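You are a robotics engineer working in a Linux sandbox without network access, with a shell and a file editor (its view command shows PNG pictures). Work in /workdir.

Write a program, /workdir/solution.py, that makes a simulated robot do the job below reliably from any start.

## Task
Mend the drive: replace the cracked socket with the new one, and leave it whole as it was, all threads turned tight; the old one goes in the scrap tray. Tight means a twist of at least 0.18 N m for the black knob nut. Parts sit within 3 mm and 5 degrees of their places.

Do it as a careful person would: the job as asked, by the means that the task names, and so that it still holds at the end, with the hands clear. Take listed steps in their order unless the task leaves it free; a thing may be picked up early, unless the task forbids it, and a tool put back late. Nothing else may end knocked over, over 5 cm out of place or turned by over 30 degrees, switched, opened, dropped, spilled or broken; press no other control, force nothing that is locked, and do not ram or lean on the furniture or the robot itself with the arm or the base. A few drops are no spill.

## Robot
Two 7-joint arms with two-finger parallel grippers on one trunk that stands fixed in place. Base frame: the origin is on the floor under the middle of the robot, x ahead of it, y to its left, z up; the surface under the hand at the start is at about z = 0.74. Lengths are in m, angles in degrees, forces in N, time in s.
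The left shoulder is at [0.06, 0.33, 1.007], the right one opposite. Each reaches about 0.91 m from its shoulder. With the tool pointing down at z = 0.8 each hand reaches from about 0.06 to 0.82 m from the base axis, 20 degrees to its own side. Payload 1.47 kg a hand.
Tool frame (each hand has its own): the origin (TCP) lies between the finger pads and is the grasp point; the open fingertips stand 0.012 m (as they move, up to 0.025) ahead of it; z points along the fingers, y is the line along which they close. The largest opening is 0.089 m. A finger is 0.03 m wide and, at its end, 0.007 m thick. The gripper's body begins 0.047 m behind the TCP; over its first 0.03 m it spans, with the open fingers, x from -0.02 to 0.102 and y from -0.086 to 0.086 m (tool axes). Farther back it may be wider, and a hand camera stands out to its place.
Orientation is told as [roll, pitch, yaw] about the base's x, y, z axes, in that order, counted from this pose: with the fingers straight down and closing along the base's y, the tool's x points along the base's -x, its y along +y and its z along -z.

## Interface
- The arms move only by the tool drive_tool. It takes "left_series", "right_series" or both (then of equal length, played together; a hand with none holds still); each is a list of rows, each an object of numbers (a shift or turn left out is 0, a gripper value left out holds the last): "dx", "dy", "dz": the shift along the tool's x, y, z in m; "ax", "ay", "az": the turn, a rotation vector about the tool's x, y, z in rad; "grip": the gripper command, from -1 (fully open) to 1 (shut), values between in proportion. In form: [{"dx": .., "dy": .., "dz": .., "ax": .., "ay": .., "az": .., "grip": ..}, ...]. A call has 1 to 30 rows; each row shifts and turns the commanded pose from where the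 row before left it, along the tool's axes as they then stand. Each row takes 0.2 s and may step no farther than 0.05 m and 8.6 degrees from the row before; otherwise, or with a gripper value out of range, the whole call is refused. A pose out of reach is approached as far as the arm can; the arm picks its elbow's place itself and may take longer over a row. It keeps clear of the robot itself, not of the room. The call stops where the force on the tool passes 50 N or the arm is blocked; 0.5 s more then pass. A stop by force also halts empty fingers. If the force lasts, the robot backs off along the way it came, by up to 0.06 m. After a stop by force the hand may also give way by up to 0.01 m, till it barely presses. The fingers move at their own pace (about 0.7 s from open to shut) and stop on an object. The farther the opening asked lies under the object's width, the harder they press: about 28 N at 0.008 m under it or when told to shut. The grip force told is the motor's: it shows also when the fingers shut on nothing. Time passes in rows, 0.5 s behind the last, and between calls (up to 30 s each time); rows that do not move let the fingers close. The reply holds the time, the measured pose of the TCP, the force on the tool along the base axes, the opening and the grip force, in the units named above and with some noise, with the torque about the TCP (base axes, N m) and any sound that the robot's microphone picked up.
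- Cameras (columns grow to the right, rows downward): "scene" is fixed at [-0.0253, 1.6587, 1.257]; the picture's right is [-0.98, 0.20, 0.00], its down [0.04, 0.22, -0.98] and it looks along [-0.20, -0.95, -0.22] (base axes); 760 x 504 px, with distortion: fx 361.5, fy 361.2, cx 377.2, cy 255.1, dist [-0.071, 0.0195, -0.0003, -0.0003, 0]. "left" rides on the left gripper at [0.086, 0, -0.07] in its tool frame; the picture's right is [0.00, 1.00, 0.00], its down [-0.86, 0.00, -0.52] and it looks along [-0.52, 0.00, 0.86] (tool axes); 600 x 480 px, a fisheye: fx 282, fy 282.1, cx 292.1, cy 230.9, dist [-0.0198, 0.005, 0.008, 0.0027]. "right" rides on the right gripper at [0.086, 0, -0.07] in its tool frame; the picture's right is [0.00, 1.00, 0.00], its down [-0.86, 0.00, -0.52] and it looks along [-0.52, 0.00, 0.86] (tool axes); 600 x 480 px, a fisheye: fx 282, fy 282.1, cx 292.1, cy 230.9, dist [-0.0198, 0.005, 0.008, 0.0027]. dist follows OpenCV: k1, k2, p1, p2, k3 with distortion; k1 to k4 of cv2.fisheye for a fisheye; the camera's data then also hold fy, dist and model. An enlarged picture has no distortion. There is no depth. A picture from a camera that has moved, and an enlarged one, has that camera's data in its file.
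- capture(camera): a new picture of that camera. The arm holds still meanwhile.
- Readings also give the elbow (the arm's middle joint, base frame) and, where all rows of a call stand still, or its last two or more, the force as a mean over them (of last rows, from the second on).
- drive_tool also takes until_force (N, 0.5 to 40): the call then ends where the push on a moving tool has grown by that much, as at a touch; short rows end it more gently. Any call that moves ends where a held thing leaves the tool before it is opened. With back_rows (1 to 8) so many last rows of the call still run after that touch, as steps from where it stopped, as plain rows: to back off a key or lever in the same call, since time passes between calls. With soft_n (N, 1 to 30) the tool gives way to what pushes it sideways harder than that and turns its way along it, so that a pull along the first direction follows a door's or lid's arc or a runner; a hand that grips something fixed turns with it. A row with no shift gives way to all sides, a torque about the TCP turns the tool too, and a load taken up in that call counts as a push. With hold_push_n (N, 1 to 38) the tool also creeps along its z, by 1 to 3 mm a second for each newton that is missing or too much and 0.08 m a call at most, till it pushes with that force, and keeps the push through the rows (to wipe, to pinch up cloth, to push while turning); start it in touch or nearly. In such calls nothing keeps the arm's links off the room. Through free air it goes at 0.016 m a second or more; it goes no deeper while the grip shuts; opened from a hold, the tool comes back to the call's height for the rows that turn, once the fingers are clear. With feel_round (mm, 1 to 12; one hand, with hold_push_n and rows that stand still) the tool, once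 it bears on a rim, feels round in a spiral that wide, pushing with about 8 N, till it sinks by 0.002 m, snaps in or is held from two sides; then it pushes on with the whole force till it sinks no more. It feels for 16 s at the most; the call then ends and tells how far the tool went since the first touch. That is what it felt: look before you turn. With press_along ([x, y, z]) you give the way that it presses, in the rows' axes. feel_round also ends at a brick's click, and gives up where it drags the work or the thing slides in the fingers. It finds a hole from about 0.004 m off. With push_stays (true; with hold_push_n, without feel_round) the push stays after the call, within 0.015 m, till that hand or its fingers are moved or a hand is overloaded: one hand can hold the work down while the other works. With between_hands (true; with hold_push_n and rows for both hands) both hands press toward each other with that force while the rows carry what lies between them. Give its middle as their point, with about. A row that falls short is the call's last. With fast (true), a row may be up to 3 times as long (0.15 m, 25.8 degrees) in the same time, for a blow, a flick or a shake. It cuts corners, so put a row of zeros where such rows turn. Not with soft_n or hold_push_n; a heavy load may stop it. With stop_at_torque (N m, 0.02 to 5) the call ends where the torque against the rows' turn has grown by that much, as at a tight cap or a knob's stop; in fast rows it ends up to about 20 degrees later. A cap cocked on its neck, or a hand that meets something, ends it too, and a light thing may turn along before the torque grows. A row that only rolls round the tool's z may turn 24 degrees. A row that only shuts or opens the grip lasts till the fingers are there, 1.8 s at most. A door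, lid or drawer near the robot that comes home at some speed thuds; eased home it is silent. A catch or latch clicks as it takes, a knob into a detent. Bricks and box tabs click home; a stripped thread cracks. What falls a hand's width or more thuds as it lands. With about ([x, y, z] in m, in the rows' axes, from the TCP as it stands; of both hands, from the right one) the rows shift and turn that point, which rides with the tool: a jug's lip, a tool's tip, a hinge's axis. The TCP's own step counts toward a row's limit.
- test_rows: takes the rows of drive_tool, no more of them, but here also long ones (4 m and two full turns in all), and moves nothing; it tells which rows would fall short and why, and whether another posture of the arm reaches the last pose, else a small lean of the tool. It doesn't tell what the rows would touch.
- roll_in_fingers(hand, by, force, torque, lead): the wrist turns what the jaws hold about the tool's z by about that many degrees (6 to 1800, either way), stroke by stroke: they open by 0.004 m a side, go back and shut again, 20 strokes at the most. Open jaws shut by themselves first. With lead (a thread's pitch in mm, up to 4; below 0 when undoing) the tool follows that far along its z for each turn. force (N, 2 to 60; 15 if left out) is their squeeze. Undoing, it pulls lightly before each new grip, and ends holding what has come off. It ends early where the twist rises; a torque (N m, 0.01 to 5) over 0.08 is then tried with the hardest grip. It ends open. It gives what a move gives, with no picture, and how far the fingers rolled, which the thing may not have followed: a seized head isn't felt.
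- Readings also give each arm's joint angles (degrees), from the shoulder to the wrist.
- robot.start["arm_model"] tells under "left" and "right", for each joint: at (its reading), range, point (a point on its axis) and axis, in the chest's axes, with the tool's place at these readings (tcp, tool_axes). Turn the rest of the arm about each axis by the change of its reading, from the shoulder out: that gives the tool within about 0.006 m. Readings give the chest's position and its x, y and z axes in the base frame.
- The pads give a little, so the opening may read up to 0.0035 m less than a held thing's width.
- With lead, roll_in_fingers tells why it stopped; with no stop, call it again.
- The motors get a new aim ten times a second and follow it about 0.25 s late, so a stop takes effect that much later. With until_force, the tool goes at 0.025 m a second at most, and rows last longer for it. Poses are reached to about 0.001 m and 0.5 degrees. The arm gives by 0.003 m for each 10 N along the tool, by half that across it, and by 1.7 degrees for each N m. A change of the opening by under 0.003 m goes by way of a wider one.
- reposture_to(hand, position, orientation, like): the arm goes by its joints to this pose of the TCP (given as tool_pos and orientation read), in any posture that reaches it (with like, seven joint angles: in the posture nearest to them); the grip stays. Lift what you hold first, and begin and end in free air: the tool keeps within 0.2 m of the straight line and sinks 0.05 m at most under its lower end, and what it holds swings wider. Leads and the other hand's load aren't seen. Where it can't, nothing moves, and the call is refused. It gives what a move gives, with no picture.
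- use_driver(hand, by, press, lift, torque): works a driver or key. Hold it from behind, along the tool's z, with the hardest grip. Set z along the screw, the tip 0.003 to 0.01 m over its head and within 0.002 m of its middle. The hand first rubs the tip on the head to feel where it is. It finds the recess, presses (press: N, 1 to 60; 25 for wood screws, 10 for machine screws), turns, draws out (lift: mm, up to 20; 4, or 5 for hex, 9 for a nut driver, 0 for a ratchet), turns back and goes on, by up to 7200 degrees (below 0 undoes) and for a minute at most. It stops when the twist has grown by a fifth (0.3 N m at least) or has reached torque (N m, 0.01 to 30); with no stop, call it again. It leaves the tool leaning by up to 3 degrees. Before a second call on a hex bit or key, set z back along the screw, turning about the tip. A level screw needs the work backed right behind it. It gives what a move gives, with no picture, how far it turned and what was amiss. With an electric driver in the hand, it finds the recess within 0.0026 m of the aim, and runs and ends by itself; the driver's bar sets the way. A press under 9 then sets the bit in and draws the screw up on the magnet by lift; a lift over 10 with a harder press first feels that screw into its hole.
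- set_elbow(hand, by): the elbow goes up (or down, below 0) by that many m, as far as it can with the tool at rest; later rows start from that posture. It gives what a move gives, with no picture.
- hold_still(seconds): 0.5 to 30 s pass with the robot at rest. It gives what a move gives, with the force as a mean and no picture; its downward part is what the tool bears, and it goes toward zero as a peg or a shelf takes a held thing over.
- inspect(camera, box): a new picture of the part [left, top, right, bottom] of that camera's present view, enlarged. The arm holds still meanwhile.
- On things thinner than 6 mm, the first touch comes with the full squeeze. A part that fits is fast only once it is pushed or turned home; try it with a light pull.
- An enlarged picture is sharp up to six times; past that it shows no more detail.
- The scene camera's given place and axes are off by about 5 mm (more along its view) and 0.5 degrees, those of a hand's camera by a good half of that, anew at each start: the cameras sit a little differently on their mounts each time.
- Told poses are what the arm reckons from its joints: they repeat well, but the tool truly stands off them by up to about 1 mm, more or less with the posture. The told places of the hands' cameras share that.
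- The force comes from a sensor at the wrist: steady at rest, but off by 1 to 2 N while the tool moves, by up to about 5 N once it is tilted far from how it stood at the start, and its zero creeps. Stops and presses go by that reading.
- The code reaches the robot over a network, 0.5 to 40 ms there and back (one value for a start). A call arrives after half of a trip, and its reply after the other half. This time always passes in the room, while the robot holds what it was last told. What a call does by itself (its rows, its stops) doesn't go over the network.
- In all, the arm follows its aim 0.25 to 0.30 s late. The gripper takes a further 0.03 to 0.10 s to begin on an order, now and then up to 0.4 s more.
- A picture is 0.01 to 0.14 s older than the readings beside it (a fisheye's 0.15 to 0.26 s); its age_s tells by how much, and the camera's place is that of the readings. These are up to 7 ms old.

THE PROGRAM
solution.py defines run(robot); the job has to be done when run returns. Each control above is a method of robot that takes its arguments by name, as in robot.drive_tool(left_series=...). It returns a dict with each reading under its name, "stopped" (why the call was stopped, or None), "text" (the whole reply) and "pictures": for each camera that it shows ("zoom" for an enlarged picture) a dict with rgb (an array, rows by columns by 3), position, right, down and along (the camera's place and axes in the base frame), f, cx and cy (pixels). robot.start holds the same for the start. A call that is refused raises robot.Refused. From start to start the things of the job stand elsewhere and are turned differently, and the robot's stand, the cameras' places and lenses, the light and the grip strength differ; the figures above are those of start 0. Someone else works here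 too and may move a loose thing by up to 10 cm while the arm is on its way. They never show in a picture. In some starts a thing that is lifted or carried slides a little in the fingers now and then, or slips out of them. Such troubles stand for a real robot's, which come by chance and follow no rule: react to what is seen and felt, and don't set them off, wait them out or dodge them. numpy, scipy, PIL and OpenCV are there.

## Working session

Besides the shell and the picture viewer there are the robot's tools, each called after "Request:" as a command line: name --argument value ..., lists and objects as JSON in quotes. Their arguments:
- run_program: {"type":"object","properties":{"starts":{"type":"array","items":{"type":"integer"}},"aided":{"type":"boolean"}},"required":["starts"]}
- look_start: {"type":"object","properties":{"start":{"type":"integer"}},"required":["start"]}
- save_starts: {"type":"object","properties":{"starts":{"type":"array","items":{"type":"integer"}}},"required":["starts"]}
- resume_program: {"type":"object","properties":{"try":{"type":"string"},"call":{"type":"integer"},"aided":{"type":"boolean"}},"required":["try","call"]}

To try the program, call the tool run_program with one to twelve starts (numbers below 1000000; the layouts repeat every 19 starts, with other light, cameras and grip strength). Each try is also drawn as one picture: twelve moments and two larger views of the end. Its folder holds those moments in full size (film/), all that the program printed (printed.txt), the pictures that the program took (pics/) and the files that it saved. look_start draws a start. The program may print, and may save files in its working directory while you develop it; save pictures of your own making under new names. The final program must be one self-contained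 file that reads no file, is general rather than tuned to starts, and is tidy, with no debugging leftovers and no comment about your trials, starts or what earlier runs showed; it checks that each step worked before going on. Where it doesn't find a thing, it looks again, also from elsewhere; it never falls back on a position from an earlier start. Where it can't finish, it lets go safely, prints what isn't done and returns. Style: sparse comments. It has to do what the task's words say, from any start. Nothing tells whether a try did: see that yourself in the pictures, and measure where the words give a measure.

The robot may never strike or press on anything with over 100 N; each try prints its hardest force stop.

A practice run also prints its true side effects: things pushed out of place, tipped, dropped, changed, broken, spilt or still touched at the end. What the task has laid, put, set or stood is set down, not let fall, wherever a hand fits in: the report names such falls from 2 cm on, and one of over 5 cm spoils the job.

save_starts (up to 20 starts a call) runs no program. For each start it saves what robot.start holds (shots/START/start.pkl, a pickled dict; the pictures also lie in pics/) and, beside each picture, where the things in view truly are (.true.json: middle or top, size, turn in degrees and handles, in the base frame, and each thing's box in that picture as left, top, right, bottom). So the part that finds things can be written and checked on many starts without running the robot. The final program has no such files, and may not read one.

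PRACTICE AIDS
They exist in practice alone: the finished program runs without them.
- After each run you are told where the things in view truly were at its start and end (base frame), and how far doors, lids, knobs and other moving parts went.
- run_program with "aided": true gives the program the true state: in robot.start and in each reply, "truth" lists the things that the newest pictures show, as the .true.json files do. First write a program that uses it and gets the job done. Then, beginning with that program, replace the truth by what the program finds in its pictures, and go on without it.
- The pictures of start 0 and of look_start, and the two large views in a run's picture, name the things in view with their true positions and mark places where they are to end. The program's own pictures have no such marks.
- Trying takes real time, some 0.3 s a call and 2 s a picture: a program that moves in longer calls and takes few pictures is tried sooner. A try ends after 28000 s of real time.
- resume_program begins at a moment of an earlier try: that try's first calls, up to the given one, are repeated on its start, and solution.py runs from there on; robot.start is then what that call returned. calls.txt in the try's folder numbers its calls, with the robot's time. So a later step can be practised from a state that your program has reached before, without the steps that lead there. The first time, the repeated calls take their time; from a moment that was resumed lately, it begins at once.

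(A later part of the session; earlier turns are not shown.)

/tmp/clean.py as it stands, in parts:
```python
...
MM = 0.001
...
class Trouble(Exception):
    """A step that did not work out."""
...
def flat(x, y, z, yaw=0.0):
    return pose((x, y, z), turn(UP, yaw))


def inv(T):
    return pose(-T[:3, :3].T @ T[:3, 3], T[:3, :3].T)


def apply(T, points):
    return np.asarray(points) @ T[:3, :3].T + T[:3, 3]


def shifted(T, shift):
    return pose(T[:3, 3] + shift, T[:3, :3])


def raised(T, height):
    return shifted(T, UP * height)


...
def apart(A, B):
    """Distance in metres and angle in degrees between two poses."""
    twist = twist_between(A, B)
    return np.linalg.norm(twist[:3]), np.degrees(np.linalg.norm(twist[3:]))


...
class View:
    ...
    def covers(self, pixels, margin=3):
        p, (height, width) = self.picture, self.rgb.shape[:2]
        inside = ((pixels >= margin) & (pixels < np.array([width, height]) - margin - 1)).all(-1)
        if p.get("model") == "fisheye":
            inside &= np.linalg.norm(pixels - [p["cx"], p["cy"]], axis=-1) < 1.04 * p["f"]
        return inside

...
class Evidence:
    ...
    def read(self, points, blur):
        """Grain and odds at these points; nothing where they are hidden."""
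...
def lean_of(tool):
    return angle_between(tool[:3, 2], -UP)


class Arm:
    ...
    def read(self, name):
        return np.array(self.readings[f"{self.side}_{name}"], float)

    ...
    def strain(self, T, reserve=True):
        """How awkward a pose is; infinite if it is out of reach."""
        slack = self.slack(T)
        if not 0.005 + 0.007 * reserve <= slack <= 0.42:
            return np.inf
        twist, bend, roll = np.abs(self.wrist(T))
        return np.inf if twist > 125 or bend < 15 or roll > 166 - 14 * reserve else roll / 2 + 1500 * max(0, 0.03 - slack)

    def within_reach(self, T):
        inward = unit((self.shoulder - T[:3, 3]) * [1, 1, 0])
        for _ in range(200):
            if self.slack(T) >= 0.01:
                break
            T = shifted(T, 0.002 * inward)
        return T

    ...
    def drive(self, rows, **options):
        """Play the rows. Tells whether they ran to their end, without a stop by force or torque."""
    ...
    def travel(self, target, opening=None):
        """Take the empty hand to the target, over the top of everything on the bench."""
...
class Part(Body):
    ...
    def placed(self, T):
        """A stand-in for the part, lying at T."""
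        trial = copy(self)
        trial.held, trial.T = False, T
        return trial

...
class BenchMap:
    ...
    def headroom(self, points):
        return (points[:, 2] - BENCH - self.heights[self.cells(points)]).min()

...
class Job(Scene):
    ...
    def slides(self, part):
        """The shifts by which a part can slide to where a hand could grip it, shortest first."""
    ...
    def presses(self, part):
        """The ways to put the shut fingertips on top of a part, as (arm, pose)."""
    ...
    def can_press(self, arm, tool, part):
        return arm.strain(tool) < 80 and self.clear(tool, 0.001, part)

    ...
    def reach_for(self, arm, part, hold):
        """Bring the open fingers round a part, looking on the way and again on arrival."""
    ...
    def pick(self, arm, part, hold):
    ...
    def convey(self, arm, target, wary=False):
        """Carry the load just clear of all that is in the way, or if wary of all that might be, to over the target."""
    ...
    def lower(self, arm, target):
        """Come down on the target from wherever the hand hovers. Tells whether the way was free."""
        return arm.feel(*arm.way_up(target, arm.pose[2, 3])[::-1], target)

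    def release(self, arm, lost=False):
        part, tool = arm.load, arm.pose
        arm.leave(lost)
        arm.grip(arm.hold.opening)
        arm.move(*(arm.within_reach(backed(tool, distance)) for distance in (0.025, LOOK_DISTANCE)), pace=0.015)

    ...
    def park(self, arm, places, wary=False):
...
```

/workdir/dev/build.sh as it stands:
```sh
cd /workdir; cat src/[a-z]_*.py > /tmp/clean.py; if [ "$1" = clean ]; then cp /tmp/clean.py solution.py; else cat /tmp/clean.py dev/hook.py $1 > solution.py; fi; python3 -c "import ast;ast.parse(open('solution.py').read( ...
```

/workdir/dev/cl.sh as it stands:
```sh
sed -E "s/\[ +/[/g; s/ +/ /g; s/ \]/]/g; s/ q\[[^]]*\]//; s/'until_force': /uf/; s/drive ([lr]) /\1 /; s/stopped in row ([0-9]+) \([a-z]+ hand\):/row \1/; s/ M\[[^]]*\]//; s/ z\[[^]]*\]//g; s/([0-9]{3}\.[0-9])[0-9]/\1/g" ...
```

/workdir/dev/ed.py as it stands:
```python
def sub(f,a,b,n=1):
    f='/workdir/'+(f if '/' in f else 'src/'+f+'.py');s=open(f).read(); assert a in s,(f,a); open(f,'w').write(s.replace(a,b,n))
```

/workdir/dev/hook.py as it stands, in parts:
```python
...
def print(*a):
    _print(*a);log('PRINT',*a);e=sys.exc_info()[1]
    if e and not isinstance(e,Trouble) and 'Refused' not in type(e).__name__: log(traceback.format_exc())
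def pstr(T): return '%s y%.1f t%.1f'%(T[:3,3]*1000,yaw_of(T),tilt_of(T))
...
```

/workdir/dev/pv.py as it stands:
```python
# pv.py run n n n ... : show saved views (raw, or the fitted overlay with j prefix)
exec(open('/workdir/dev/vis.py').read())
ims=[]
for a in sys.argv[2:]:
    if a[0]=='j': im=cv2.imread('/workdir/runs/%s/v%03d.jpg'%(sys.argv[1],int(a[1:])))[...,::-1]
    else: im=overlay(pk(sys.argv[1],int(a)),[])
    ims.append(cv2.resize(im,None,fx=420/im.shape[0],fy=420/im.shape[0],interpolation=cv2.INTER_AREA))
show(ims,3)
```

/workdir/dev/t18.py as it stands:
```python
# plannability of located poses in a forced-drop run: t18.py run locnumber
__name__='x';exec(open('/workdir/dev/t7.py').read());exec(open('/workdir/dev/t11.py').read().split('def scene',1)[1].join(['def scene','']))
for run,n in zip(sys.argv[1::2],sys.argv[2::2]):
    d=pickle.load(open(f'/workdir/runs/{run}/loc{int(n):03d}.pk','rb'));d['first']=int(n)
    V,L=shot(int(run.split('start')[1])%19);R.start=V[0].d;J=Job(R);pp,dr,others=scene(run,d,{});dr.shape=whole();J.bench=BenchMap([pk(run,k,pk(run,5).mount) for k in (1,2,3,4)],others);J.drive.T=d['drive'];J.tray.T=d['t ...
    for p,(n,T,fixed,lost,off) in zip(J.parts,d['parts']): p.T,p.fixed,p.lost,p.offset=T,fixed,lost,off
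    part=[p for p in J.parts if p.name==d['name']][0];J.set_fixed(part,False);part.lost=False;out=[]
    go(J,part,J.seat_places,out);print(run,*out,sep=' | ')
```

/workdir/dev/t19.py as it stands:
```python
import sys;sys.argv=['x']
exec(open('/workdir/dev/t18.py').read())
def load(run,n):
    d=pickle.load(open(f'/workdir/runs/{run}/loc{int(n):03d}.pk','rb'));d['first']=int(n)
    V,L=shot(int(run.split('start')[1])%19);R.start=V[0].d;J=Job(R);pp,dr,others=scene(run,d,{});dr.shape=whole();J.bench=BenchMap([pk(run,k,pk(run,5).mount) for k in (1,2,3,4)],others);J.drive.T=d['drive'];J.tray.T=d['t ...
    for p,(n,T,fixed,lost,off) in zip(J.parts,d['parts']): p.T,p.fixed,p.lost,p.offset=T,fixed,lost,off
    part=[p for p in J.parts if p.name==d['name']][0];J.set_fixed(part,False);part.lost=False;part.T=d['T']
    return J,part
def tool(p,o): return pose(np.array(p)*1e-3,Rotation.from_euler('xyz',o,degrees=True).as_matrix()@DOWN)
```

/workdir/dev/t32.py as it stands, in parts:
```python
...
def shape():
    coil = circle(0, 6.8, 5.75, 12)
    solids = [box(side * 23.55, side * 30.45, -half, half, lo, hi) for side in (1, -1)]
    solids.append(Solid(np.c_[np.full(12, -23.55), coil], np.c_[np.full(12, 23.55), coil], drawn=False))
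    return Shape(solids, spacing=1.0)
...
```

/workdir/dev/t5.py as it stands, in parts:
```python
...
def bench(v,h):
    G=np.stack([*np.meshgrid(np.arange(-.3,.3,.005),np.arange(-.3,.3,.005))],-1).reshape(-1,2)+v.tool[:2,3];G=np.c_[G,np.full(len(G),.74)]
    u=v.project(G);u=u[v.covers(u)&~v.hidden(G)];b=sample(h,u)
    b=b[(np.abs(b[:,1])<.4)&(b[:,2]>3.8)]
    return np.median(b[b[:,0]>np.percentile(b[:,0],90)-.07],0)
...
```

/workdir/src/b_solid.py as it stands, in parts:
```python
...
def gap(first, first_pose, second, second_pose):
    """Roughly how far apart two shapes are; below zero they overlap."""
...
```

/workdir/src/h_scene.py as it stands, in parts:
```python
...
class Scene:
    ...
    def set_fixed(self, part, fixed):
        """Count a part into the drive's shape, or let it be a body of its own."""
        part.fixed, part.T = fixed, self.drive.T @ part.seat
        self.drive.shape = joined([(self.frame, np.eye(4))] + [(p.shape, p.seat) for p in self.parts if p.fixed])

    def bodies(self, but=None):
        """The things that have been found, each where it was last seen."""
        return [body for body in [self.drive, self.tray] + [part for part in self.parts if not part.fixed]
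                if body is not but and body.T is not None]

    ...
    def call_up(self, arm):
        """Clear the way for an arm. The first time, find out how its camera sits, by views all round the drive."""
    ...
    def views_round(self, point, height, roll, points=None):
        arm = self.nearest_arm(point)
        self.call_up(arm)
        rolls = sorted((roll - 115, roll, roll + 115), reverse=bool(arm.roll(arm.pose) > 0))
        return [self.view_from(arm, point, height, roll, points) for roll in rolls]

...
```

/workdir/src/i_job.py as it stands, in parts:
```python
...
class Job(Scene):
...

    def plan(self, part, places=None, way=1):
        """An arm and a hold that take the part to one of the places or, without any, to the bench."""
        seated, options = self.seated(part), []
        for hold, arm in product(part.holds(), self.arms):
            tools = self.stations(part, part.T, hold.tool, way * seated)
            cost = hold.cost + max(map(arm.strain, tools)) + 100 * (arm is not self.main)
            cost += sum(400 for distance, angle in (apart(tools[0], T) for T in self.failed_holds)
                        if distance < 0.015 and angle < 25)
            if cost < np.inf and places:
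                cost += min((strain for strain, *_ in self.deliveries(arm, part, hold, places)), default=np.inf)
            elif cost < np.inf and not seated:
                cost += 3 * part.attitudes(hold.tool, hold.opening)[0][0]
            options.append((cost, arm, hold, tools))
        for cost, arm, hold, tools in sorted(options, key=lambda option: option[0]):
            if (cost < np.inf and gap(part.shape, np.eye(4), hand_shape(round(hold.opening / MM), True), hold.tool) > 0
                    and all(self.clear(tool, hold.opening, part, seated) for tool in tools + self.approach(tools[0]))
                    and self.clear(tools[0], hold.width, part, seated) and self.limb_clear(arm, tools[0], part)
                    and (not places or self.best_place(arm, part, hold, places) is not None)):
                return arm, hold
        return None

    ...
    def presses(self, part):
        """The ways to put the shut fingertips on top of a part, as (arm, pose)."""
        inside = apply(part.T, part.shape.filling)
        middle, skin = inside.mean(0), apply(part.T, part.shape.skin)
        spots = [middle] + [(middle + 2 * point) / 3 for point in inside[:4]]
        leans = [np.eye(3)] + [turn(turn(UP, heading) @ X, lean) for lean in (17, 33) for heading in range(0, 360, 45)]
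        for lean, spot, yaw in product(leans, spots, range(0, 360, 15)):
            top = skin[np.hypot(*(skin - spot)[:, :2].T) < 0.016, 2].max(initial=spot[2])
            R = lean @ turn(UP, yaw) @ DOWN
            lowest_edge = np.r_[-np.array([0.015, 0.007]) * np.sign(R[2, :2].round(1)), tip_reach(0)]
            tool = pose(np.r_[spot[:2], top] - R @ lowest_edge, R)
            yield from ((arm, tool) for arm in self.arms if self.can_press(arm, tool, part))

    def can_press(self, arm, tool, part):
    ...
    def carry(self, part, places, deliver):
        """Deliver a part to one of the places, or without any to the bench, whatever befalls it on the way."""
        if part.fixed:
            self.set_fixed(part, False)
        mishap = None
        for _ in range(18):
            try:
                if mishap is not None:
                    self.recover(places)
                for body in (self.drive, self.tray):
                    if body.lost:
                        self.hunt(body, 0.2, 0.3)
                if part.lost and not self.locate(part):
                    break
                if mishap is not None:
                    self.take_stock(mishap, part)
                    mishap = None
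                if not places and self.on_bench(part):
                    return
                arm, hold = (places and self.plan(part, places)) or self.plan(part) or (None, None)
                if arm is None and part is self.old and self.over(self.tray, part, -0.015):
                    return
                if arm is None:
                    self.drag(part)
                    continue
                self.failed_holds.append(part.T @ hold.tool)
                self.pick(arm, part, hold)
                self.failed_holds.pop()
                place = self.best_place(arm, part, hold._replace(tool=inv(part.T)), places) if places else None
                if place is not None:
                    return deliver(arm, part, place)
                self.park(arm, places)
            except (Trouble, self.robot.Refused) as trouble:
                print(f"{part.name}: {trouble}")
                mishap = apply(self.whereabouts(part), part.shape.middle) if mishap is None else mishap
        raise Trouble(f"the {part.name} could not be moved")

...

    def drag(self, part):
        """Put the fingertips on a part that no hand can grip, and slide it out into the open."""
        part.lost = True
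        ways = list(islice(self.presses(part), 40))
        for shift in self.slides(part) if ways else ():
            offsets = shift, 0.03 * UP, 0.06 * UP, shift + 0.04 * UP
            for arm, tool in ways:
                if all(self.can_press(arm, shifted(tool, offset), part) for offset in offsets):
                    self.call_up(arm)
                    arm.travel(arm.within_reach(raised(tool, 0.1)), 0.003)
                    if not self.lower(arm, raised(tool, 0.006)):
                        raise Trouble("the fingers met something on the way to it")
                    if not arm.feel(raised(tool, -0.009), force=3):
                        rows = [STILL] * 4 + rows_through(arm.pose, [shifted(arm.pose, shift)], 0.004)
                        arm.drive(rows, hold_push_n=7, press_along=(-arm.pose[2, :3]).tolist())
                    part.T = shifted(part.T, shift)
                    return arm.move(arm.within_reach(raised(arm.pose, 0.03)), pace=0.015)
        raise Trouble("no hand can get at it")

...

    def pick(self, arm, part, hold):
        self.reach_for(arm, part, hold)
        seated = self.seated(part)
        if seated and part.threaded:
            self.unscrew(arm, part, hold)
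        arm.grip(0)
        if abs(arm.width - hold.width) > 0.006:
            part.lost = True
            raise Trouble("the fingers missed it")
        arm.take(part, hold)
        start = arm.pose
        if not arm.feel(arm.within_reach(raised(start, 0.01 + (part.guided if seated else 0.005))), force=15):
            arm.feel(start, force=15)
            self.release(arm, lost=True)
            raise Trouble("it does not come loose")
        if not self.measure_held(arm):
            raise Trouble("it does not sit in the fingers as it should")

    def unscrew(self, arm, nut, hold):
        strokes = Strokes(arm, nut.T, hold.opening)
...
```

View /tmp/m.png

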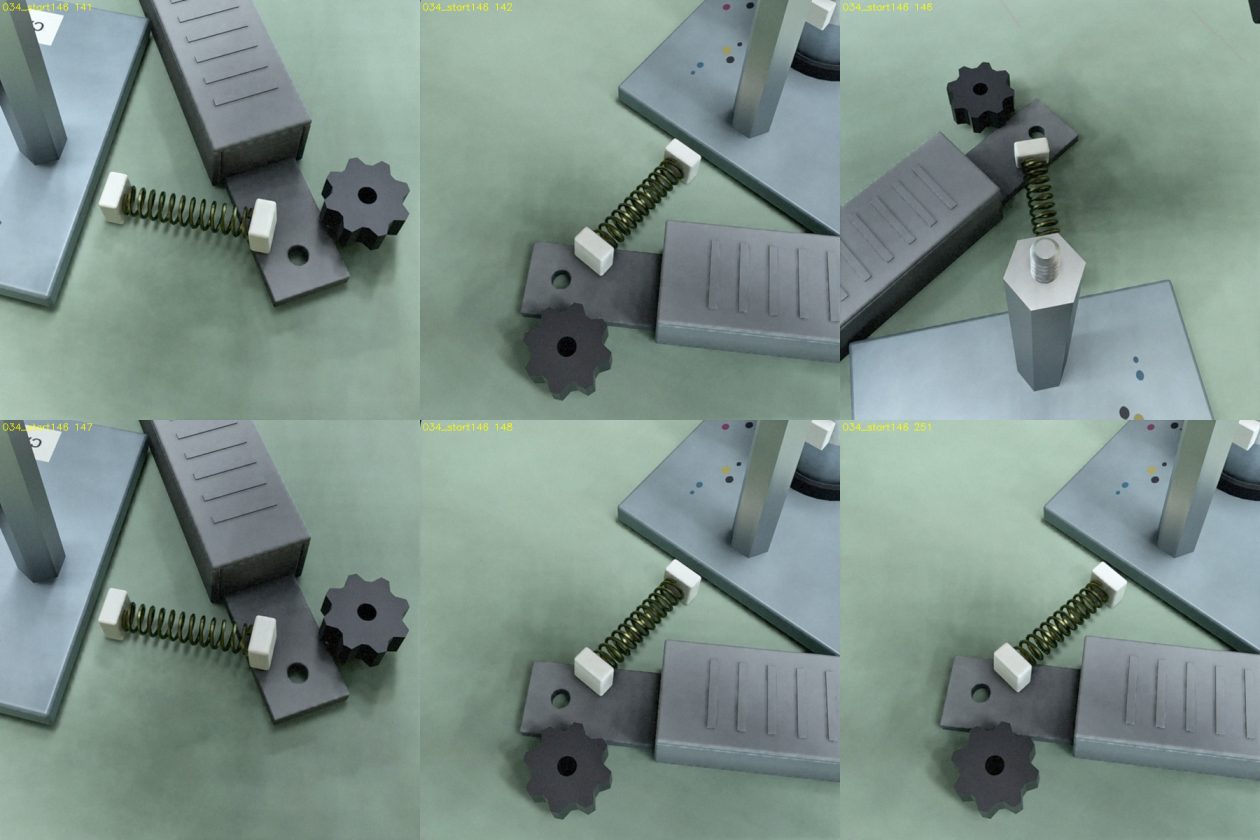

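```bash
cd /workdir; python3 - <<'EOF'
exec(open('/workdir/dev/ed.py').read())
sub('i_job','''            cost += sum(400 for distance, angle in (apart(tools[0], T) for T in self.failed_holds)
                        if distance < 0.015 and angle < 25)
''','''            cost += 400 * self.failures_at(tools[0])
''')
sub('i_job','''    def plan(self, part, places=None, way=1):''','''    def failures_at(self, tool):
        return sum(distance < 0.015 and angle < 25 for distance, angle in (apart(tool, T) for T in self.failed_holds))

    def plan(self, part, places=None, way=1):''')
sub('i_job','''            yield from ((arm, tool) for arm in self.arms if self.can_press(arm, tool, part))
''','''            yield from ((arm, tool) for arm in self.arms if not self.failures_at(tool) and self.can_press(arm, tool, part))
''')
sub('i_job','''                    self.call_up(arm)
                    arm.travel(arm.within_reach(raised(tool, 0.1)), 0.003)
''','''                    self.failed_holds.append(tool)
                    self.call_up(arm)
                    arm.travel(arm.within_reach(raised(tool, 0.1)), 0.003)
''')
sub('i_job','''                if arm is None:
                    self.drag(part)
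                    continue
                self.failed_holds.append(part.T @ hold.tool)
                self.pick(arm, part, hold)
                self.failed_holds.pop()
''','''                if arm is None:
                    if not self.make_room(part):
                        self.drag(part)
                    continue
                self.pick(arm, part, hold)
''')
sub('i_job','''    def pick(self, arm, part, hold):
        self.reach_for(arm, part, hold)
''','''    def pick(self, arm, part, hold):
        self.failed_holds.append(part.T @ hold.tool)
        self.reach_for(arm, part, hold)
''')
sub('i_job','''            raise Trouble("it does not sit in the fingers as it should")
''','''            raise Trouble("it does not sit in the fingers as it should")
        self.failed_holds.pop()
''')
sub('i_job','''    def drag(self, part):''','''    def make_room(self, part):
        """Move aside a loose part that keeps the hands from this one. Tells whether there was such a part."""
        for other in self.covers + [self.new]:
            if other is part or other.fixed or other.lost or gap(part.shape, part.T, other.shape, other.T) > 0.1:
                continue
            T, other.T = other.T, None
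            in_the_way, other.T = self.plan(part), T
            arm, hold = (in_the_way and self.plan(other)) or (None, None)
            if arm:
                part.lost = True
                self.pick(arm, other, hold)
                self.park(arm, self.seat_places)
                return True
        return False

    def drag(self, part):''')
sub('i_job','for _ in range(18):','for _ in range(24):')
EOF
grep -n "def gap" -A10 src/b_solid.py; cat dev/x_guard.py; sed -n 90,130p dev/hook.py
```

```text
141:def gap(first, first_pose, second, second_pose):
142-    """Roughly how far apart two shapes are; below zero they overlap."""
143-    relative = inv(first_pose) @ second_pose
144-    apart_by = np.linalg.norm(apply(relative, second.middle) - first.middle) - first.radius - second.radius
145-    if apart_by > 0.02:
146-        return apart_by
147-    return min(first.distance(apply(relative, second.skin)).min(),
148-               second.distance(apply(inv(relative), first.skin)).min())
149-
150-
def steps(self):
    yield 'survey',self.survey
    def tray():
        log('NOTE tray survey m%.2f'%self.tray.match,pstr(self.tray.T),tstr('scrap'))
        self.hunt(self.tray,0.1,0.3);log('NOTE tray above m%.2f'%self.tray.match,pstr(self.tray.T),tstr('scrap'))
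        self.hunt(self.tray,0.15,0.3,self.views_round(self.tray.T[:3,3]+[.05,.05,0],TRAVEL_HEIGHT+.04,0));log('NOTE tray round m%.2f'%self.tray.match,pstr(self.tray.T),tstr('scrap'))
    for p in self.covers[:3]: yield 'off',partial(self.carry,p,None,None)
    g=self.covers[2];seed=int(abs(self.arms[0].wide.rgb.sum()))
    def flip(goal):
        def att(tool,opening):
            approach,hand=tool[:3,2],apply(tool,hand_shape(round(opening/MM),True).corners);o=[]
            for gl in goal:
                down=turn(unit(np.cross(approach,gl)),78)@approach;T=g.shape.resting(laying(down))
                if tool[:3,0]@down<.35: o.append((1e4*max(0,.0015-apply(T,hand)[:,2].min()),raised(T,max(0,.0015-apply(T,hand)[:,2].min()))))
            return sorted(o,key=lambda x:x[0]) or [(9999,np.eye(4))]
        g.attitudes=att
        arm,hold=self.plan(g);self.pick(arm,g,hold);self.park(arm,None);del g.attitudes
        self.locate(g)
    yield 'side',partial(flip,[Y,-Y])
    if yaw_of(self.arms[0].wide.tool)%0.2>0.1 or seed%2: yield 'top',partial(flip,[UP])
    yield 'on',partial(self.carry,g,self.seat_places,self.install)
Job.steps=steps
        if n=='pick': ACTIVE[0]=a[1].name
        if n=='locate':
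            pickle.dump(dict(name=a[0].name,T=a[0].T,drive=self.drive.T,tray=self.tray.T,parts=[(p.name,p.T,p.fixed,p.lost,np.eye(4)) for p in self.parts]),open('loc%03d.pk'%(NV[0]+1),'wb'))
            r=f(self,*a,**k);log('NOTE located',r,a[0].name,pstr(a[0].T),'m%.2f'%a[0].match,tstr(a[0].name),'loc%03d'%NV[0]);return r
        log('>',n,*[nm(x) if isinstance(x,Body) else x.side if isinstance(x,Arm) else 'lean %.0f w%.0f'%(lean_of(a[1].T@x.tool),x.width*1e3) if isinstance(x,Hold) else '' for x in a],'(real %.0f)'%(time.time()-T0))
        return f(self,*a,**k)
    setattr(Job,n,g)
for n in 'take_stock drag carry pick park scrap install recover hunt locate unscrew start_thread screw_down push_home'.split():
    if hasattr(Job,n): traced(n)
_run=run
def run(robot):
    try: _run(Spy(robot))
    except Exception: log(traceback.format_exc());_print(traceback.format_exc()[-1500:])
    log('END real %.0f'%(time.time()-T0))
```

```bash
cd /workdir; python3 - <<'EOF'
exec(open('/workdir/dev/ed.py').read())
sub('i_job','''                self.pick(arm, other, hold)
                self.park(arm, self.seat_places)''','''                self.pick(arm, other, hold)
                self.park(arm, None)''')
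EOF
sed -i "s/'take_stock drag carry/'make_room take_stock drag carry/" dev/hook.py
cat > dev/x_room.py <<'EOF'
def steps(self):
    yield 'survey',self.survey
    for p in self.covers[:3]: yield 'off',partial(self.carry,p,None,None)
    g,s=self.covers[2:4];seed=int(abs(self.arms[0].wide.rgb.sum()))
    def jam():
        self.set_fixed(s,False);arm,hold=self.plan(s);self.pick(arm,s,hold)
        T=min((g.T@flat(x,y,.031,yaw) for x,y in(((77,0),(-77,0)) if seed%2 else ((0,27),(0,-27))) for yaw in((90,-90) if seed%2 else (0,180)) for x,y in[(x*MM,y*MM)]),key=lambda T:arm.strain(T@inv(s.T)))
        self.convey(arm,T@inv(s.T));self.lower(arm,T@inv(s.T));self.release(arm,lost=True)
    yield 'jam',jam
    yield 'on',partial(self.carry,s,self.seat_places,self.install)
    yield 'on',partial(self.carry,g,self.seat_places,self.install)
Job.steps=steps
EOF
bash dev/build.sh dev/x_room.py
```

```text
2046 solution.py
```

Request:
run_program --starts '[146,140,143,145]' --aided true

```text
start 146: the program ran to its end; ended at 556 s after 306 calls; force stops 0; side effects: none; picture: runs/035_start146/film.png
truly, at the start (base frame, m): drive frame middle [0.656, 0.112, 0.805], turned -110.0 degrees; new socket middle [0.547, -0.215, 0.752], turned 101.0 degrees; keeper block middle [0.646, 0.065, 0.846], turned -110.0 degrees; drive motor middle [0.658, 0.142, 0.816], turned -110.0 degrees; pulley guard middle [0.662, 0.11, 0.872], turned -110.0 degrees; tension spring pack middle [0.608, 0.1, 0.864], turned -110.0 degrees; black knob nut middle [0.698, 0.208, 0.873], turned -110.0 degrees; black knob nut middle [0.627, 0.011, 0.873], turned -110.0 degrees; cracked socket middle [0.652, 0.082, 0.828], turned -110.0 degrees; scrap tray top [0.753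, -0.293, 0.744], turned -88.0 degrees
truly, at the end (base frame, m): drive frame middle [0.655, 0.112, 0.805], turned -110.0 degrees; new socket middle [0.547, -0.215, 0.752], turned 101.0 degrees; keeper block middle [0.645, 0.065, 0.846], turned -110.0 degrees; drive motor middle [0.657, 0.142, 0.816], turned -110.0 degrees; pulley guard middle [0.662, 0.11, 0.872], turned -110.0 degrees; tension spring pack middle [0.607, 0.1, 0.864], turned -111.0 degrees; black knob nut middle [0.703, 0.31, 0.75], turned 164.0 degrees; black knob nut middle [0.582, -0.08, 0.75], turned -19.0 degrees; cracked socket middle [0.651, 0.083, 0.828], turned -110.0 degrees; scrap tray top [0.753, -0.293, 0.744], turned -88.0 degrees
guard: the guard is not where it was
The drive is mended.

start 140: the program ran to its end; ended at 1902 s after 785 calls; force stops 0; side effects: none; picture: runs/035_start140/film.png
truly, at the start (base frame, m): drive frame middle [0.574, 0.179, 0.805], turned -152.0 degrees; new socket middle [0.449, -0.222, 0.752], turned -54.0 degrees; keeper block middle [0.535, 0.15, 0.846], turned -152.0 degrees; drive motor middle [0.595, 0.2, 0.816], turned -152.0 degrees; pulley guard middle [0.577, 0.173, 0.872], turned -152.0 degrees; tension spring pack middle [0.53, 0.202, 0.864], turned -152.0 degrees; black knob nut middle [0.669, 0.223, 0.873], turned -152.0 degrees; black knob nut middle [0.484, 0.123, 0.873], turned -152.0 degrees; cracked socket middle [0.551, 0.159, 0.828], turned -152.0 degrees; scrap tray top [0.665, -0.208, 0.744], turned -79.0 degrees; scrap tray middle [0.665, -0.208, 0.752], turned -82.0 degrees
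truly, at the end (base frame, m): drive frame middle [0.574, 0.179, 0.805], turned -152.0 degrees; new socket middle [0.449, -0.222, 0.752], turned -54.0 degrees; keeper block middle [0.534, 0.151, 0.846], turned -152.0 degrees; drive motor middle [0.595, 0.2, 0.816], turned -153.0 degrees; pulley guard middle [0.536, 0.549, 0.754], turned 179.0 degrees; tension spring pack middle [0.537, 0.221, 0.759], turned 34.0 degrees; black knob nut middle [0.731, 0.325, 0.75], turned -62.0 degrees; black knob nut middle [0.536, 0.009, 0.75], turned 120.0 degrees; cracked socket middle [0.551, 0.16, 0.828], turned -151.0 degrees; scrap tray top [0.665, -0.208, 0.744], turned -79.0 degrees
spring pack: it does not snap in with this side up
spring pack: it slipped out of the fingers
spring pack: no hand can get at it
spring pack: no hand can get at it
spring pack: no hand can get at it
spring pack: no hand can get at it
spring pack: no hand can get at it
spring pack: no hand can get at it
spring pack: no hand can get at it
spring pack: no hand can get at it
spring pack: no hand can get at it
spring pack: no hand can get at it
spring pack: no hand can get at it
spring pack: no hand can get at it
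spring pack: no hand can get at it
spring pack: no hand can get at it
spring pack: no hand can get at it
spring pack: no hand can get at it
spring pack: no hand can get at it
spring pack: no hand can get at it
spring pack: no hand can get at it
spring pack: no hand can get at it
spring pack: no hand can get at it
Stopped: the spring pack could not be moved. Not done: on; on.

start 143: the program ran to its end; ended at 723 s after 378 calls; force stops 0; side effects: none; picture: runs/035_start143/film.png
truly, at the start (base frame, m): drive frame middle [0.568, 0.191, 0.805], turned -85.0 degrees; new socket middle [0.448, 0.143, 0.752], turned -48.0 degrees; keeper block middle [0.579, 0.144, 0.846], turned -85.0 degrees; drive motor middle [0.557, 0.219, 0.816], turned -85.0 degrees; pulley guard middle [0.575, 0.192, 0.872], turned -85.0 degrees; tension spring pack middle [0.53, 0.16, 0.864], turned -85.0 degrees; black knob nut middle [0.566, 0.296, 0.873], turned -85.0 degrees; black knob nut middle [0.584, 0.087, 0.873], turned -85.0 degrees; cracked socket middle [0.578, 0.162, 0.828], turned -85.0 degrees; scrap tray top [0.561, -0.026, 0.744], turned -176.0 degrees; scrap tray middle [0.561, -0.026, 0.752], turned -179.0 degrees
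truly, at the end (base frame, m): drive frame middle [0.567, 0.191, 0.805], turned -85.0 degrees; new socket middle [0.448, 0.143, 0.752], turned -48.0 degrees; keeper block middle [0.577, 0.143, 0.846], turned -85.0 degrees; drive motor middle [0.556, 0.218, 0.816], turned -85.0 degrees; pulley guard middle [0.574, 0.192, 0.872], turned -85.0 degrees; tension spring pack middle [0.528, 0.16, 0.864], turned -85.0 degrees; black knob nut middle [0.521, 0.385, 0.75], turned 34.0 degrees; black knob nut middle [0.475, -0.185, 0.75], turned -26.0 degrees; cracked socket middle [0.576, 0.162, 0.828], turned -85.0 degrees; scrap tray top [0.561, -0.026, 0.744], turned -176.0 degrees; brass thumb nut middle [0.525, -0.625, 0.748], turned -90.0 degrees
guard: it slipped out of the fingers
The drive is mended.

start 145: the program ran to its end; ended at 642 s after 351 calls; force stops 0; side effects: none; picture: runs/035_start145/film.png
truly, at the start (base frame, m): drive frame middle [0.55, 0.135, 0.805], turned -122.0 degrees; new socket middle [0.557, -0.112, 0.752], turned 37.0 degrees; keeper block middle [0.53, 0.091, 0.846], turned -122.0 degrees; drive motor middle [0.558, 0.164, 0.816], turned -122.0 degrees; pulley guard middle [0.556, 0.132, 0.872], turned -122.0 degrees; tension spring pack middle [0.501, 0.133, 0.864], turned -122.0 degrees; black knob nut middle [0.611, 0.221, 0.873], turned -122.0 degrees; black knob nut middle [0.5, 0.042, 0.873], turned -122.0 degrees; cracked socket middle [0.54, 0.107, 0.828], turned -122.0 degrees; scrap tray top [0.716, -0.354, 0.744], turned -126.0 degrees
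truly, at the end (base frame, m): drive frame middle [0.548, 0.136, 0.805], turned -123.0 degrees; new socket middle [0.557, -0.112, 0.752], turned 37.0 degrees; keeper block middle [0.528, 0.092, 0.846], turned -122.0 degrees; drive motor middle [0.556, 0.165, 0.816], turned -123.0 degrees; pulley guard middle [0.554, 0.133, 0.872], turned -122.0 degrees; tension spring pack middle [0.498, 0.135, 0.864], turned -122.0 degrees; black knob nut middle [0.655, 0.31, 0.75], turned 151.0 degrees; black knob nut middle [0.461, -0.05, 0.75], turned -3.0 degrees; cracked socket middle [0.537, 0.108, 0.828], turned -122.0 degrees; scrap tray top [0.716, -0.354, 0.744], turned -126.0 degrees
guard: the guard is not where it was
The drive is mended.
```

```bash
cd /workdir; for s in 146 143 145 140; do echo == $s; grep -n "NOTE\|^> make_room\|^> drag\|PRINT" runs/035_start$s/log.txt | cut -c1-190 | head -16; done; ls runs/035_start140/loc*
```

```text
== 146
258:NOTE located True spring pack [482.47 157.62 742.03] y-108.2 t1.2 m0.76 {[0.483, 0.157, 0.747] y-108.0 t0 z[0.74, 0.754]} loc028
326:PRINT guard: the guard is not where it was
348:NOTE located True guard [532.63  85.62 739.69] y-111.7 t1.7 m0.84 {[0.532, 0.085, 0.754] y-112.0 t0 z[0.74, 0.769]} loc046
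383:PRINT The drive is mended.
== 143
261:NOTE located True spring pack [552.58 443.94 741.37] y9.3 t0.8 m0.84 {[0.554, 0.444, 0.747] y9.0 t0 z[0.74, 0.754]} loc028
262:> make_room spring pack (real 665)
263:> drag spring pack (real 667)
291:NOTE located True spring pack [572.64 405.32 741.6 ] y9.4 t0.2 m0.80 {[0.574, 0.405, 0.747] y9.0 t0 z[0.74, 0.754]} loc034
340:PRINT guard: it slipped out of the fingers
363:NOTE located True guard [559.53 455.08 756.83] y-9.7 t90.9 m0.82 {[0.563, 0.47, 0.758] y-10.0 t90 z[0.74, 0.777]} loc049
421:NOTE located True guard [578.95 536.84 741.  ] y18.1 t0.8 m0.91 {[0.58, 0.537, 0.754] y18.0 t0 z[0.74, 0.769]} loc062
454:PRINT The drive is mended.
== 145
276:NOTE located True spring pack [452.67 297.05 740.44] y-127.3 t0.7 m0.81 {[0.453, 0.296, 0.747] y-127.0 t0 z[0.74, 0.754]} loc035
277:> make_room spring pack (real 689)
324:NOTE located True spring pack [452.71 296.59 741.27] y-127.0 t0.1 m0.80 {[0.453, 0.296, 0.747] y-126.0 t0 z[0.74, 0.754]} loc046
368:PRINT guard: the guard is not where it was
390:NOTE located True guard [644.03 420.56 740.57] y-33.6 t0.2 m0.82 {[0.644, 0.42, 0.754] y-33.0 t0 z[0.74, 0.769]} loc060
424:PRINT The drive is mended.
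== 140
260:NOTE located True spring pack [507.81 337.87 745.29] y-139.0 t36.9 m0.81 {[0.505, 0.341, 0.75] y-139.0 t53 z[0.74, 0.76]} loc028
261:> make_room spring pack (real 614)
308:NOTE located True spring pack [504.36 342.25 741.35] y-141.8 t0.3 m0.83 {[0.504, 0.342, 0.747] y-142.0 t90 z[0.74, 0.754]} loc039
348:PRINT spring pack: it does not snap in with this side up
387:PRINT spring pack: it slipped out of the fingers
411:NOTE located True spring pack [537.87 221.83 752.34] y34.6 t2.7 m0.76 {[0.537, 0.221, 0.759] y34.0 t90 z[0.752, 0.766]} loc057
422:> make_room spring pack (real 916)
423:> drag spring pack (real 916)
424:PRINT spring pack: no hand can get at it
443:NOTE located True spring pack [537.86 221.75 752.23] y35.2 t3.8 m0.74 {[0.537, 0.221, 0.759] y34.0 t90 z[0.752, 0.766]} loc066
445:> make_room spring pack (real 1015)
446:> drag spring pack (real 1015)
447:PRINT spring pack: no hand can get at it
468:NOTE located True spring pack [538.13 221.81 752.09] y35.0 t3.8 m0.72 {[0.537, 0.221, 0.759] y34.0 t90 z[0.752, 0.766]} loc072
470:> make_room spring pack (real 1119)
471:> drag spring pack (real 1119)
runs/035_start140/loc023.pk
runs/035_start140/loc034.pk
runs/035_start140/loc052.pk
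runs/035_start140/loc061.pk
runs/035_start140/loc067.pk
runs/035_start140/loc073.pk
runs/035_start140/loc079.pk
runs/035_start140/loc085.pk
runs/035_start140/loc091.pk
runs/035_start140/loc097.pk
runs/035_start140/loc103.pk
runs/035_start140/loc109.pk
runs/035_start140/loc115.pk
runs/035_start140/loc121.pk
runs/035_start140/loc127.pk
runs/035_start140/loc133.pk
runs/035_start140/loc139.pk
runs/035_start140/loc145.pk
runs/035_start140/loc151.pk
runs/035_start140/loc157.pk
runs/035_start140/loc163.pk
runs/035_start140/loc169.pk
runs/035_start140/loc175.pk
```

```bash
cd /workdir; sed -n 348,423p runs/035_start140/log.txt | bash dev/cl.sh 190 | grep -v "^ true" | head -80; python3 dev/pv.py 035_start140 55 56 57 64 65 66
```

```text
PRINT spring pack: it does not snap in with this side up
> recover (real 780)
 c285 l t512 n5 {uf15} p[530.1 202.8 916.2] o[-0.1 0.7 -152.] F[0.5 0. -0.5] w11.2 
> park left (real 781)
 c286 l t515 n8 p[476.7 287.3 925.] o[-0.2 0.8 178.1] F[0.5 -0.2 -0.6] w11.2 
 fit [46] spring pack m0.87 [-0.81 6.77 20.88] r[-90.1 -1.5 -0.6] d[0.43 -0.07 -0.07 -0.01 -0.87 -0.08] | 
 held True [-0.81 6.77 20.88] r[-90.1 -1.5 -0.6] d[0.43 -0.07 -0.07 -0.01 -0.87 -0.08]
 c288 l t522 n30 {uf5.0} p[476.2 285.8 785.9] o[0.3 1.4 177.6] F[0.4 -0.1 -0.4] w11.2 
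 c289 l t524 n4 {uf5.0} p[476.3 285.8 771.1] o[0.3 1.3 177.6] F[0.6 -0.2 -0.4] w11.2 
 c290 l t525 n13 {uf3} p[476.4 286.2 767.9] o[0.3 1.3 177.6] F[0.3 -0.2 0.2] w11.2 row 4 TOUCH 
 c291 l t526 n1 p[475.6 286. 767.9] o[0.2 1.6 178.1] F[0.26 -0.12 -0.12] w28.0 
 c292 l t528 n7 p[475.4 286. 838.] o[0.3 1.3 177.5] F[-0.1 0.1 -0.4] w28.0 
 fit [47] spring pack m0.83 [476.2 279.4 746.5] y178.3 t90.2 d[0.45 0.06 -0.49 0.17 0.15 -0.26] | 
> take_stock spring pack (real 802)
> pick left spring pack lean 30 w61 (real 802)
 c294 l t530 n5 p[475.3 286.7 980.2] o[0.3 1.3 177.6] F[0.3 0. -0.1] w28.0 
 c295 repos l t532 n0 p[478.7 331.7 979.6] o[-0.3 -29.9 -91.9] F[-0.6 -0.5 0.4] w28.0 
 c296 l t533 n1 p[478.5 331.4 980.4] o[-0.3 -29.9 -91.9] F[-0.39 -0.47 0.63] w73.1 
 c297 l t535 n6 p[478.3 330.8 827.] o[-0.7 -29.9 -91.7] F[-0.5 -0.6 0.3] w73.1 
 fit [48] spring pack m0.57 [477.1 279.1 747.3] y177.9 t91.3 d[0.97 -0.27 0.82 -1.15 -0.35 0.03] | 
 c299 l t538 n15 {uf5.0} p[478.1 296.6 768.1] o[0.2 -31.3 -92.3] F[-0.5 -0.4 0.8] w73.1 
 fit [49] spring pack m0.55 [477.1 279.0 747.7] y177.9 t91.3 d[-0.06 -0.08 0.36 0.02 -0.07 -0.01] | 
 c301 l t540 n1 p[478.2 296.7 768.2] o[0.2 -31.3 -92.3] F[-0.5 -0.38 0.57] w60.8 
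 c302 l t542 n5 {uf15} p[477.2 296.6 782.5] o[0.2 -31.3 -92.3] F[-0.6 -0.7 0.5] w60.8 
 fit [50] spring pack m0.59 [-5.01 -0.42 26.69] r[-59.8 -0.1 89.9] d[-0.73 0.04 -0.29 -0. 0.24 0.06] | 
 held True [-5.01 -0.42 26.69] r[-59.8 -0.1 89.9] d[-0.73 0.04 -0.29 -0. 0.24 0.06]
> park left (real 820)
 c304 l t545 n6 p[477.9 297.1 996.3] o[0.2 -31.3 -92.2] F[-0.3 -0.3 0.4] w60.8 
 c305 repos l t549 n0 p[515. 360.2 996.1] o[-0.1 29.9 102.9] F[-0.3 -0.2 0.5] w60.8 
 c306 repos l t551 n0 p[515.2 360. 996.4] o[-0.2 59.7 102.6] F[-1.8 0.1 1.2] w60.8 
 fit [51] spring pack m0.61 [-5.59 0.1 26.47] r[-59.7 -0.1 90.1] d[-0.58 0.52 -0.22 0.03 0.08 0.24] | 
 held True [-5.54 0.29 26.4] r[-58.4 -0.1 89.9] d[-0.53 0.7 -0.29 -0.03 1.4 -0.]
 c308 l t555 n30 {uf5.0} p[515.6 359. 948.3] o[-0.2 58.5 102.4] F[-1.3 0.4 0.4] w0.0 row 13 the held thing left the tool heard: thud
PRINT spring pack: it slipped out of the fingers
> recover (real 837)
 c309 l t556 n1 p[515.5 359. 948.5] o[-0.2 58.5 102.5] F[-1.6 -0.08 0.7] w8.1 
 c310 l t557 n3 p[509.8 383.6 964.2] o[-0.2 58.5 102.5] F[-1.5 0. 0.6] w8.1 
 c311 l t558 n2 p[509.8 384.3 980.3] o[-0.2 58.5 102.5] F[-1.7 0.3 0.7] w8.1 
 c312 repos l t559 n0 p[509.8 383.8 979.8] o[0. 30.2 102.7] F[-0.3 -0.3 0.5] w8.1 
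 c313 repos l t560 n0 p[511.7 321.2 1020.2] o[0.1 0.3 66.5] F[0.3 -0.2 -0.4] w8.1 
 c314 l t562 n1 p[511.8 321. 1020.2] o[0.1 0.3 66.5] F[0.28 -0.33 -0.17] w74.8 
 c315 l t563 n3 p[511.5 322. 1020.3] o[0. -0.4 65.9] F[0.34 -0.25 -0.29] w74.8 
 c317 repos l t566 n0 p[539.2 340.2 1019.7] o[0. -0.2 -178.8] F[0.4 -0.3 0.2] w74.8 
 c318 l t567 n3 p[540.2 340.4 1020.] o[-0.1 0.4 -178.9] F[0.25 -0.17 -0.15] w74.8 
 c320 repos l t570 n0 p[510.8 357.6 1020.4] o[0. 0. -63.8] F[0.6 -0.4 0.1] w74.8 
 c321 l t571 n3 p[510.6 357.7 1019.3] o[0. 0. -63.8] F[0.2 -0.26 -0.19] w74.8 
 search [52, 53, 54] s1.42 [538.3 221.4 765.8] y-138.1 t171.5; s1.40 [538.4 221.6 766.1] y-122.9 t172.2; 6s
 c323 repos l t580 n0 p[531. 240.9 980.5] o[0.2 -0.1 -77.9] F[0.4 0. -0.3] w74.8 
 c324 l t582 n4 p[530.2 239.3 927.8] o[-0.3 -0.1 -77.9] F[0.4 -0.1 0.1] w74.8 
 c326 l t583 n3 p[531. 238.5 980.2] o[-0.2 -0.1 -77.9] F[0.5 -0.2 -0.2] w74.8 
 c327 repos l t586 n0 p[554.2 215.8 980.3] o[0.1 -0.1 167.1] F[0.3 -0.4 -0.2] w74.8 
 c328 l t587 n4 p[554.7 215.7 928.] o[-0.1 0.1 167.1] F[0.5 -0.2 0.] w74.8 
 c330 l t589 n3 p[554.8 216.1 980.] o[-0.1 0.1 167.1] F[0.3 -0.3 -0.3] w74.8 
 c331 repos l t592 n0 p[522.7 204.6 980.3] o[0. 0.1 51.8] F[0.3 -0.5 0.1] w74.8 
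 c332 l t593 n4 p[522.8 204.8 927.] o[0.1 0. 52.4] F[0.2 -0.1 -0.5] w74.8 
 search [55, 56, 57] s1.86 [537.4 222. 753.2] y34.4 t1.8; s1.81 [537.4 222.5 768.2] y-166.9 t176.7; 7s
 settle True m0.76 [537.8 221.8 752.3] y34.6 t2.7
NOTE located True spring pack [537.8 221.8 752.3] y34.6 t2.7 m0.76 {[0.537, 0.221, 0.759] y34.0 t90} loc057
> take_stock spring pack (real 894)
 c334 l t602 n3 p[522.3 204.7 980.5] o[0. -0.1 52.4] F[0.2 -0.1 0.2] w74.8 
 c335 repos l t604 n0 p[512.1 319.9 1019.6] o[-0.3 0. 66.2] F[0.2 -0.2 -0.2] w74.8 
 c336 l t606 n3 p[511.5 322.8 1019.8] o[0.4 -0.1 66.2] F[0.12 -0.32 -0.03] w74.8 
 c338 repos l t609 n0 p[539.8 340.2 1020.4] o[0.1 -0.2 -178.8] F[0.1 -0.1 -0.3] w74.8 
 c339 l t610 n3 p[539.9 340. 1019.5] o[0. 0.3 -178.9] F[0.18 -0.27 -0.21] w74.8 
 c341 repos l t613 n0 p[511.3 358.1 1019.9] o[0.1 0.2 -63.7] F[0.5 -0.4 -0.2] w74.8 
 c342 l t614 n3 p[510.1 357.7 1019.9] o[0. -0.3 -63.8] F[0.19 -0.24 -0.07] w74.8 
 fit [58, 59, 60] guard m0.74 [535.3 551.4 739.2] y179.0 t1.7 d[-0.16 2.05 -0.75 1.71 0.24 -0.25] | 
> make_room spring pack (real 916)
> drag spring pack (real 916)
```

View /tmp/m.png

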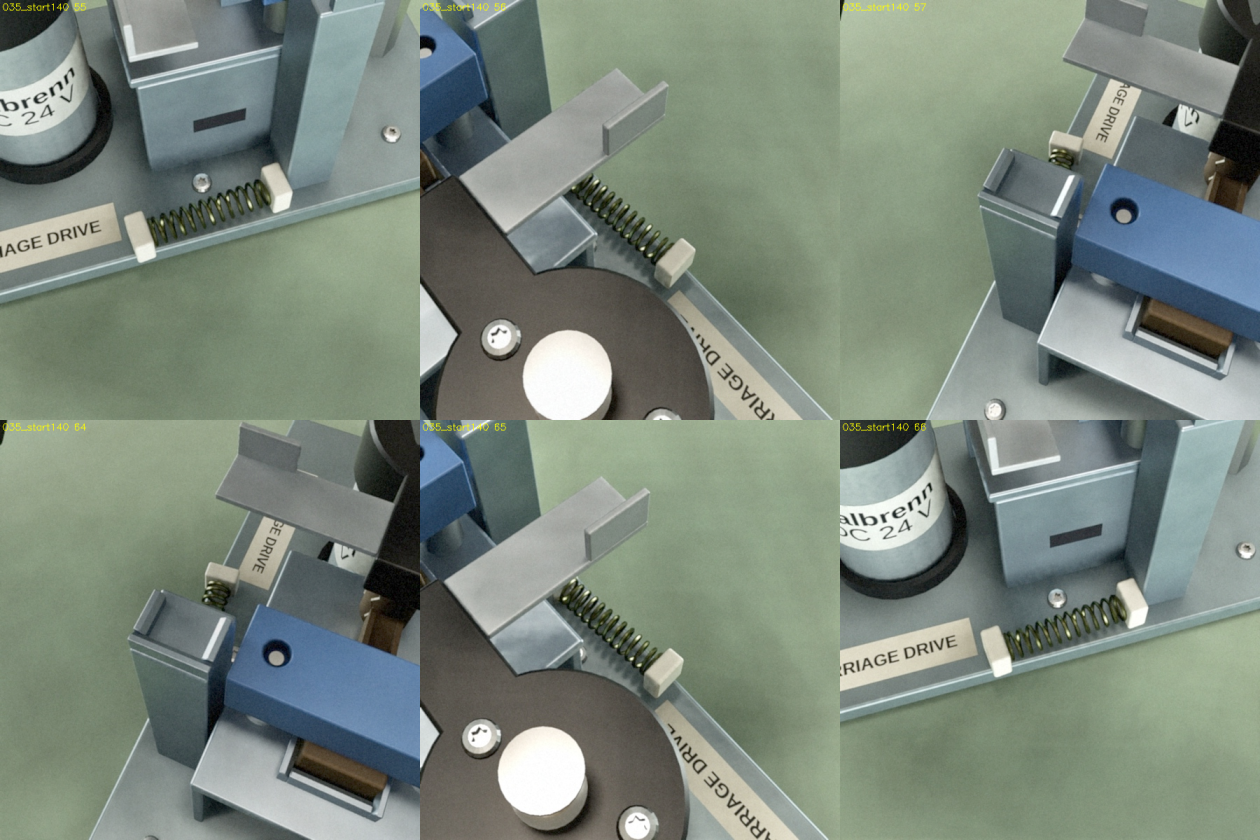

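```bash
cd /workdir; cat > dev/t35.py <<'EOF'
exec(open('/workdir/dev/t19.py').read())
J,p=load('035_start140',67)
print(pstr(p.T),'in drive',pstr(inv(J.drive.T)@p.T),'plan',bool(J.plan(p)))
t=time.time();ways=list(islice(J.presses(p),40));print('ways',len(ways),[(a.side,round(lean_of(T))) for a,T in ways[:5]],time.time()-t)
t=time.time();S=list(islice(J.slides(p),6));print('slides',[(inv(J.drive.T)[:3,:3]@s*1e3).round()[:2].tolist() for s in S],time.time()-t)
def gaps(shift):
    T = shifted(p.T, shift)
    return np.array([gap(p.shape, T, body.shape, body.T) for body in J.bodies(p)] + [J.bench.headroom(apply(T, p.shape.skin)) + 0.003])
print([b.name for b in J.bodies(p)]);print(gaps(0)*1e3)
for d in (.005,.012,.025,.05,.08):
    s=J.drive.T[:3,:3]@[0,-d,0];print(d,gaps(s)*1e3,bool(J.plan(p.placed(shifted(p.T,s)))))
EOF
python3 dev/t35.py
```

```text
[537.86 221.75 752.23] yaw 35.15 tilt 3.83 in drive [ 10.58 -60.93  12.1 ] yaw -173.19 tilt 3.87 plan False
ways 18 [('left', 33), ('left', 33), ('left', 33), ('left', 33), ('left', 33)] 8.026494026184082
slides [[-31.0, -39.0], [-16.0, -47.0], [1.0, -50.0], [18.0, -46.0], [33.0, -37.0], [44.0, -24.0]] 23.154961347579956
['drive', 'scrap tray', 'first knob nut', 'second knob nut', 'guard', 'new socket']
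[ -1.62 326.92 169.43 162.4  176.61 385.53  13.53]
0.005 [ -1.62 331.81 169.49 166.78 172.2  389.38  13.53] False
0.012 [ -1.62 338.66 169.77 172.96 166.06 394.82  13.53] False
0.025 [  7.24 351.41 170.87 184.56 154.75 405.02  13.53] True
0.05 [ 29.45 375.95 175.1  207.23 133.41 425.02  13.52] True
0.08 [ 56.36 405.46 183.63 234.96 108.66 449.58  13.51] True
```

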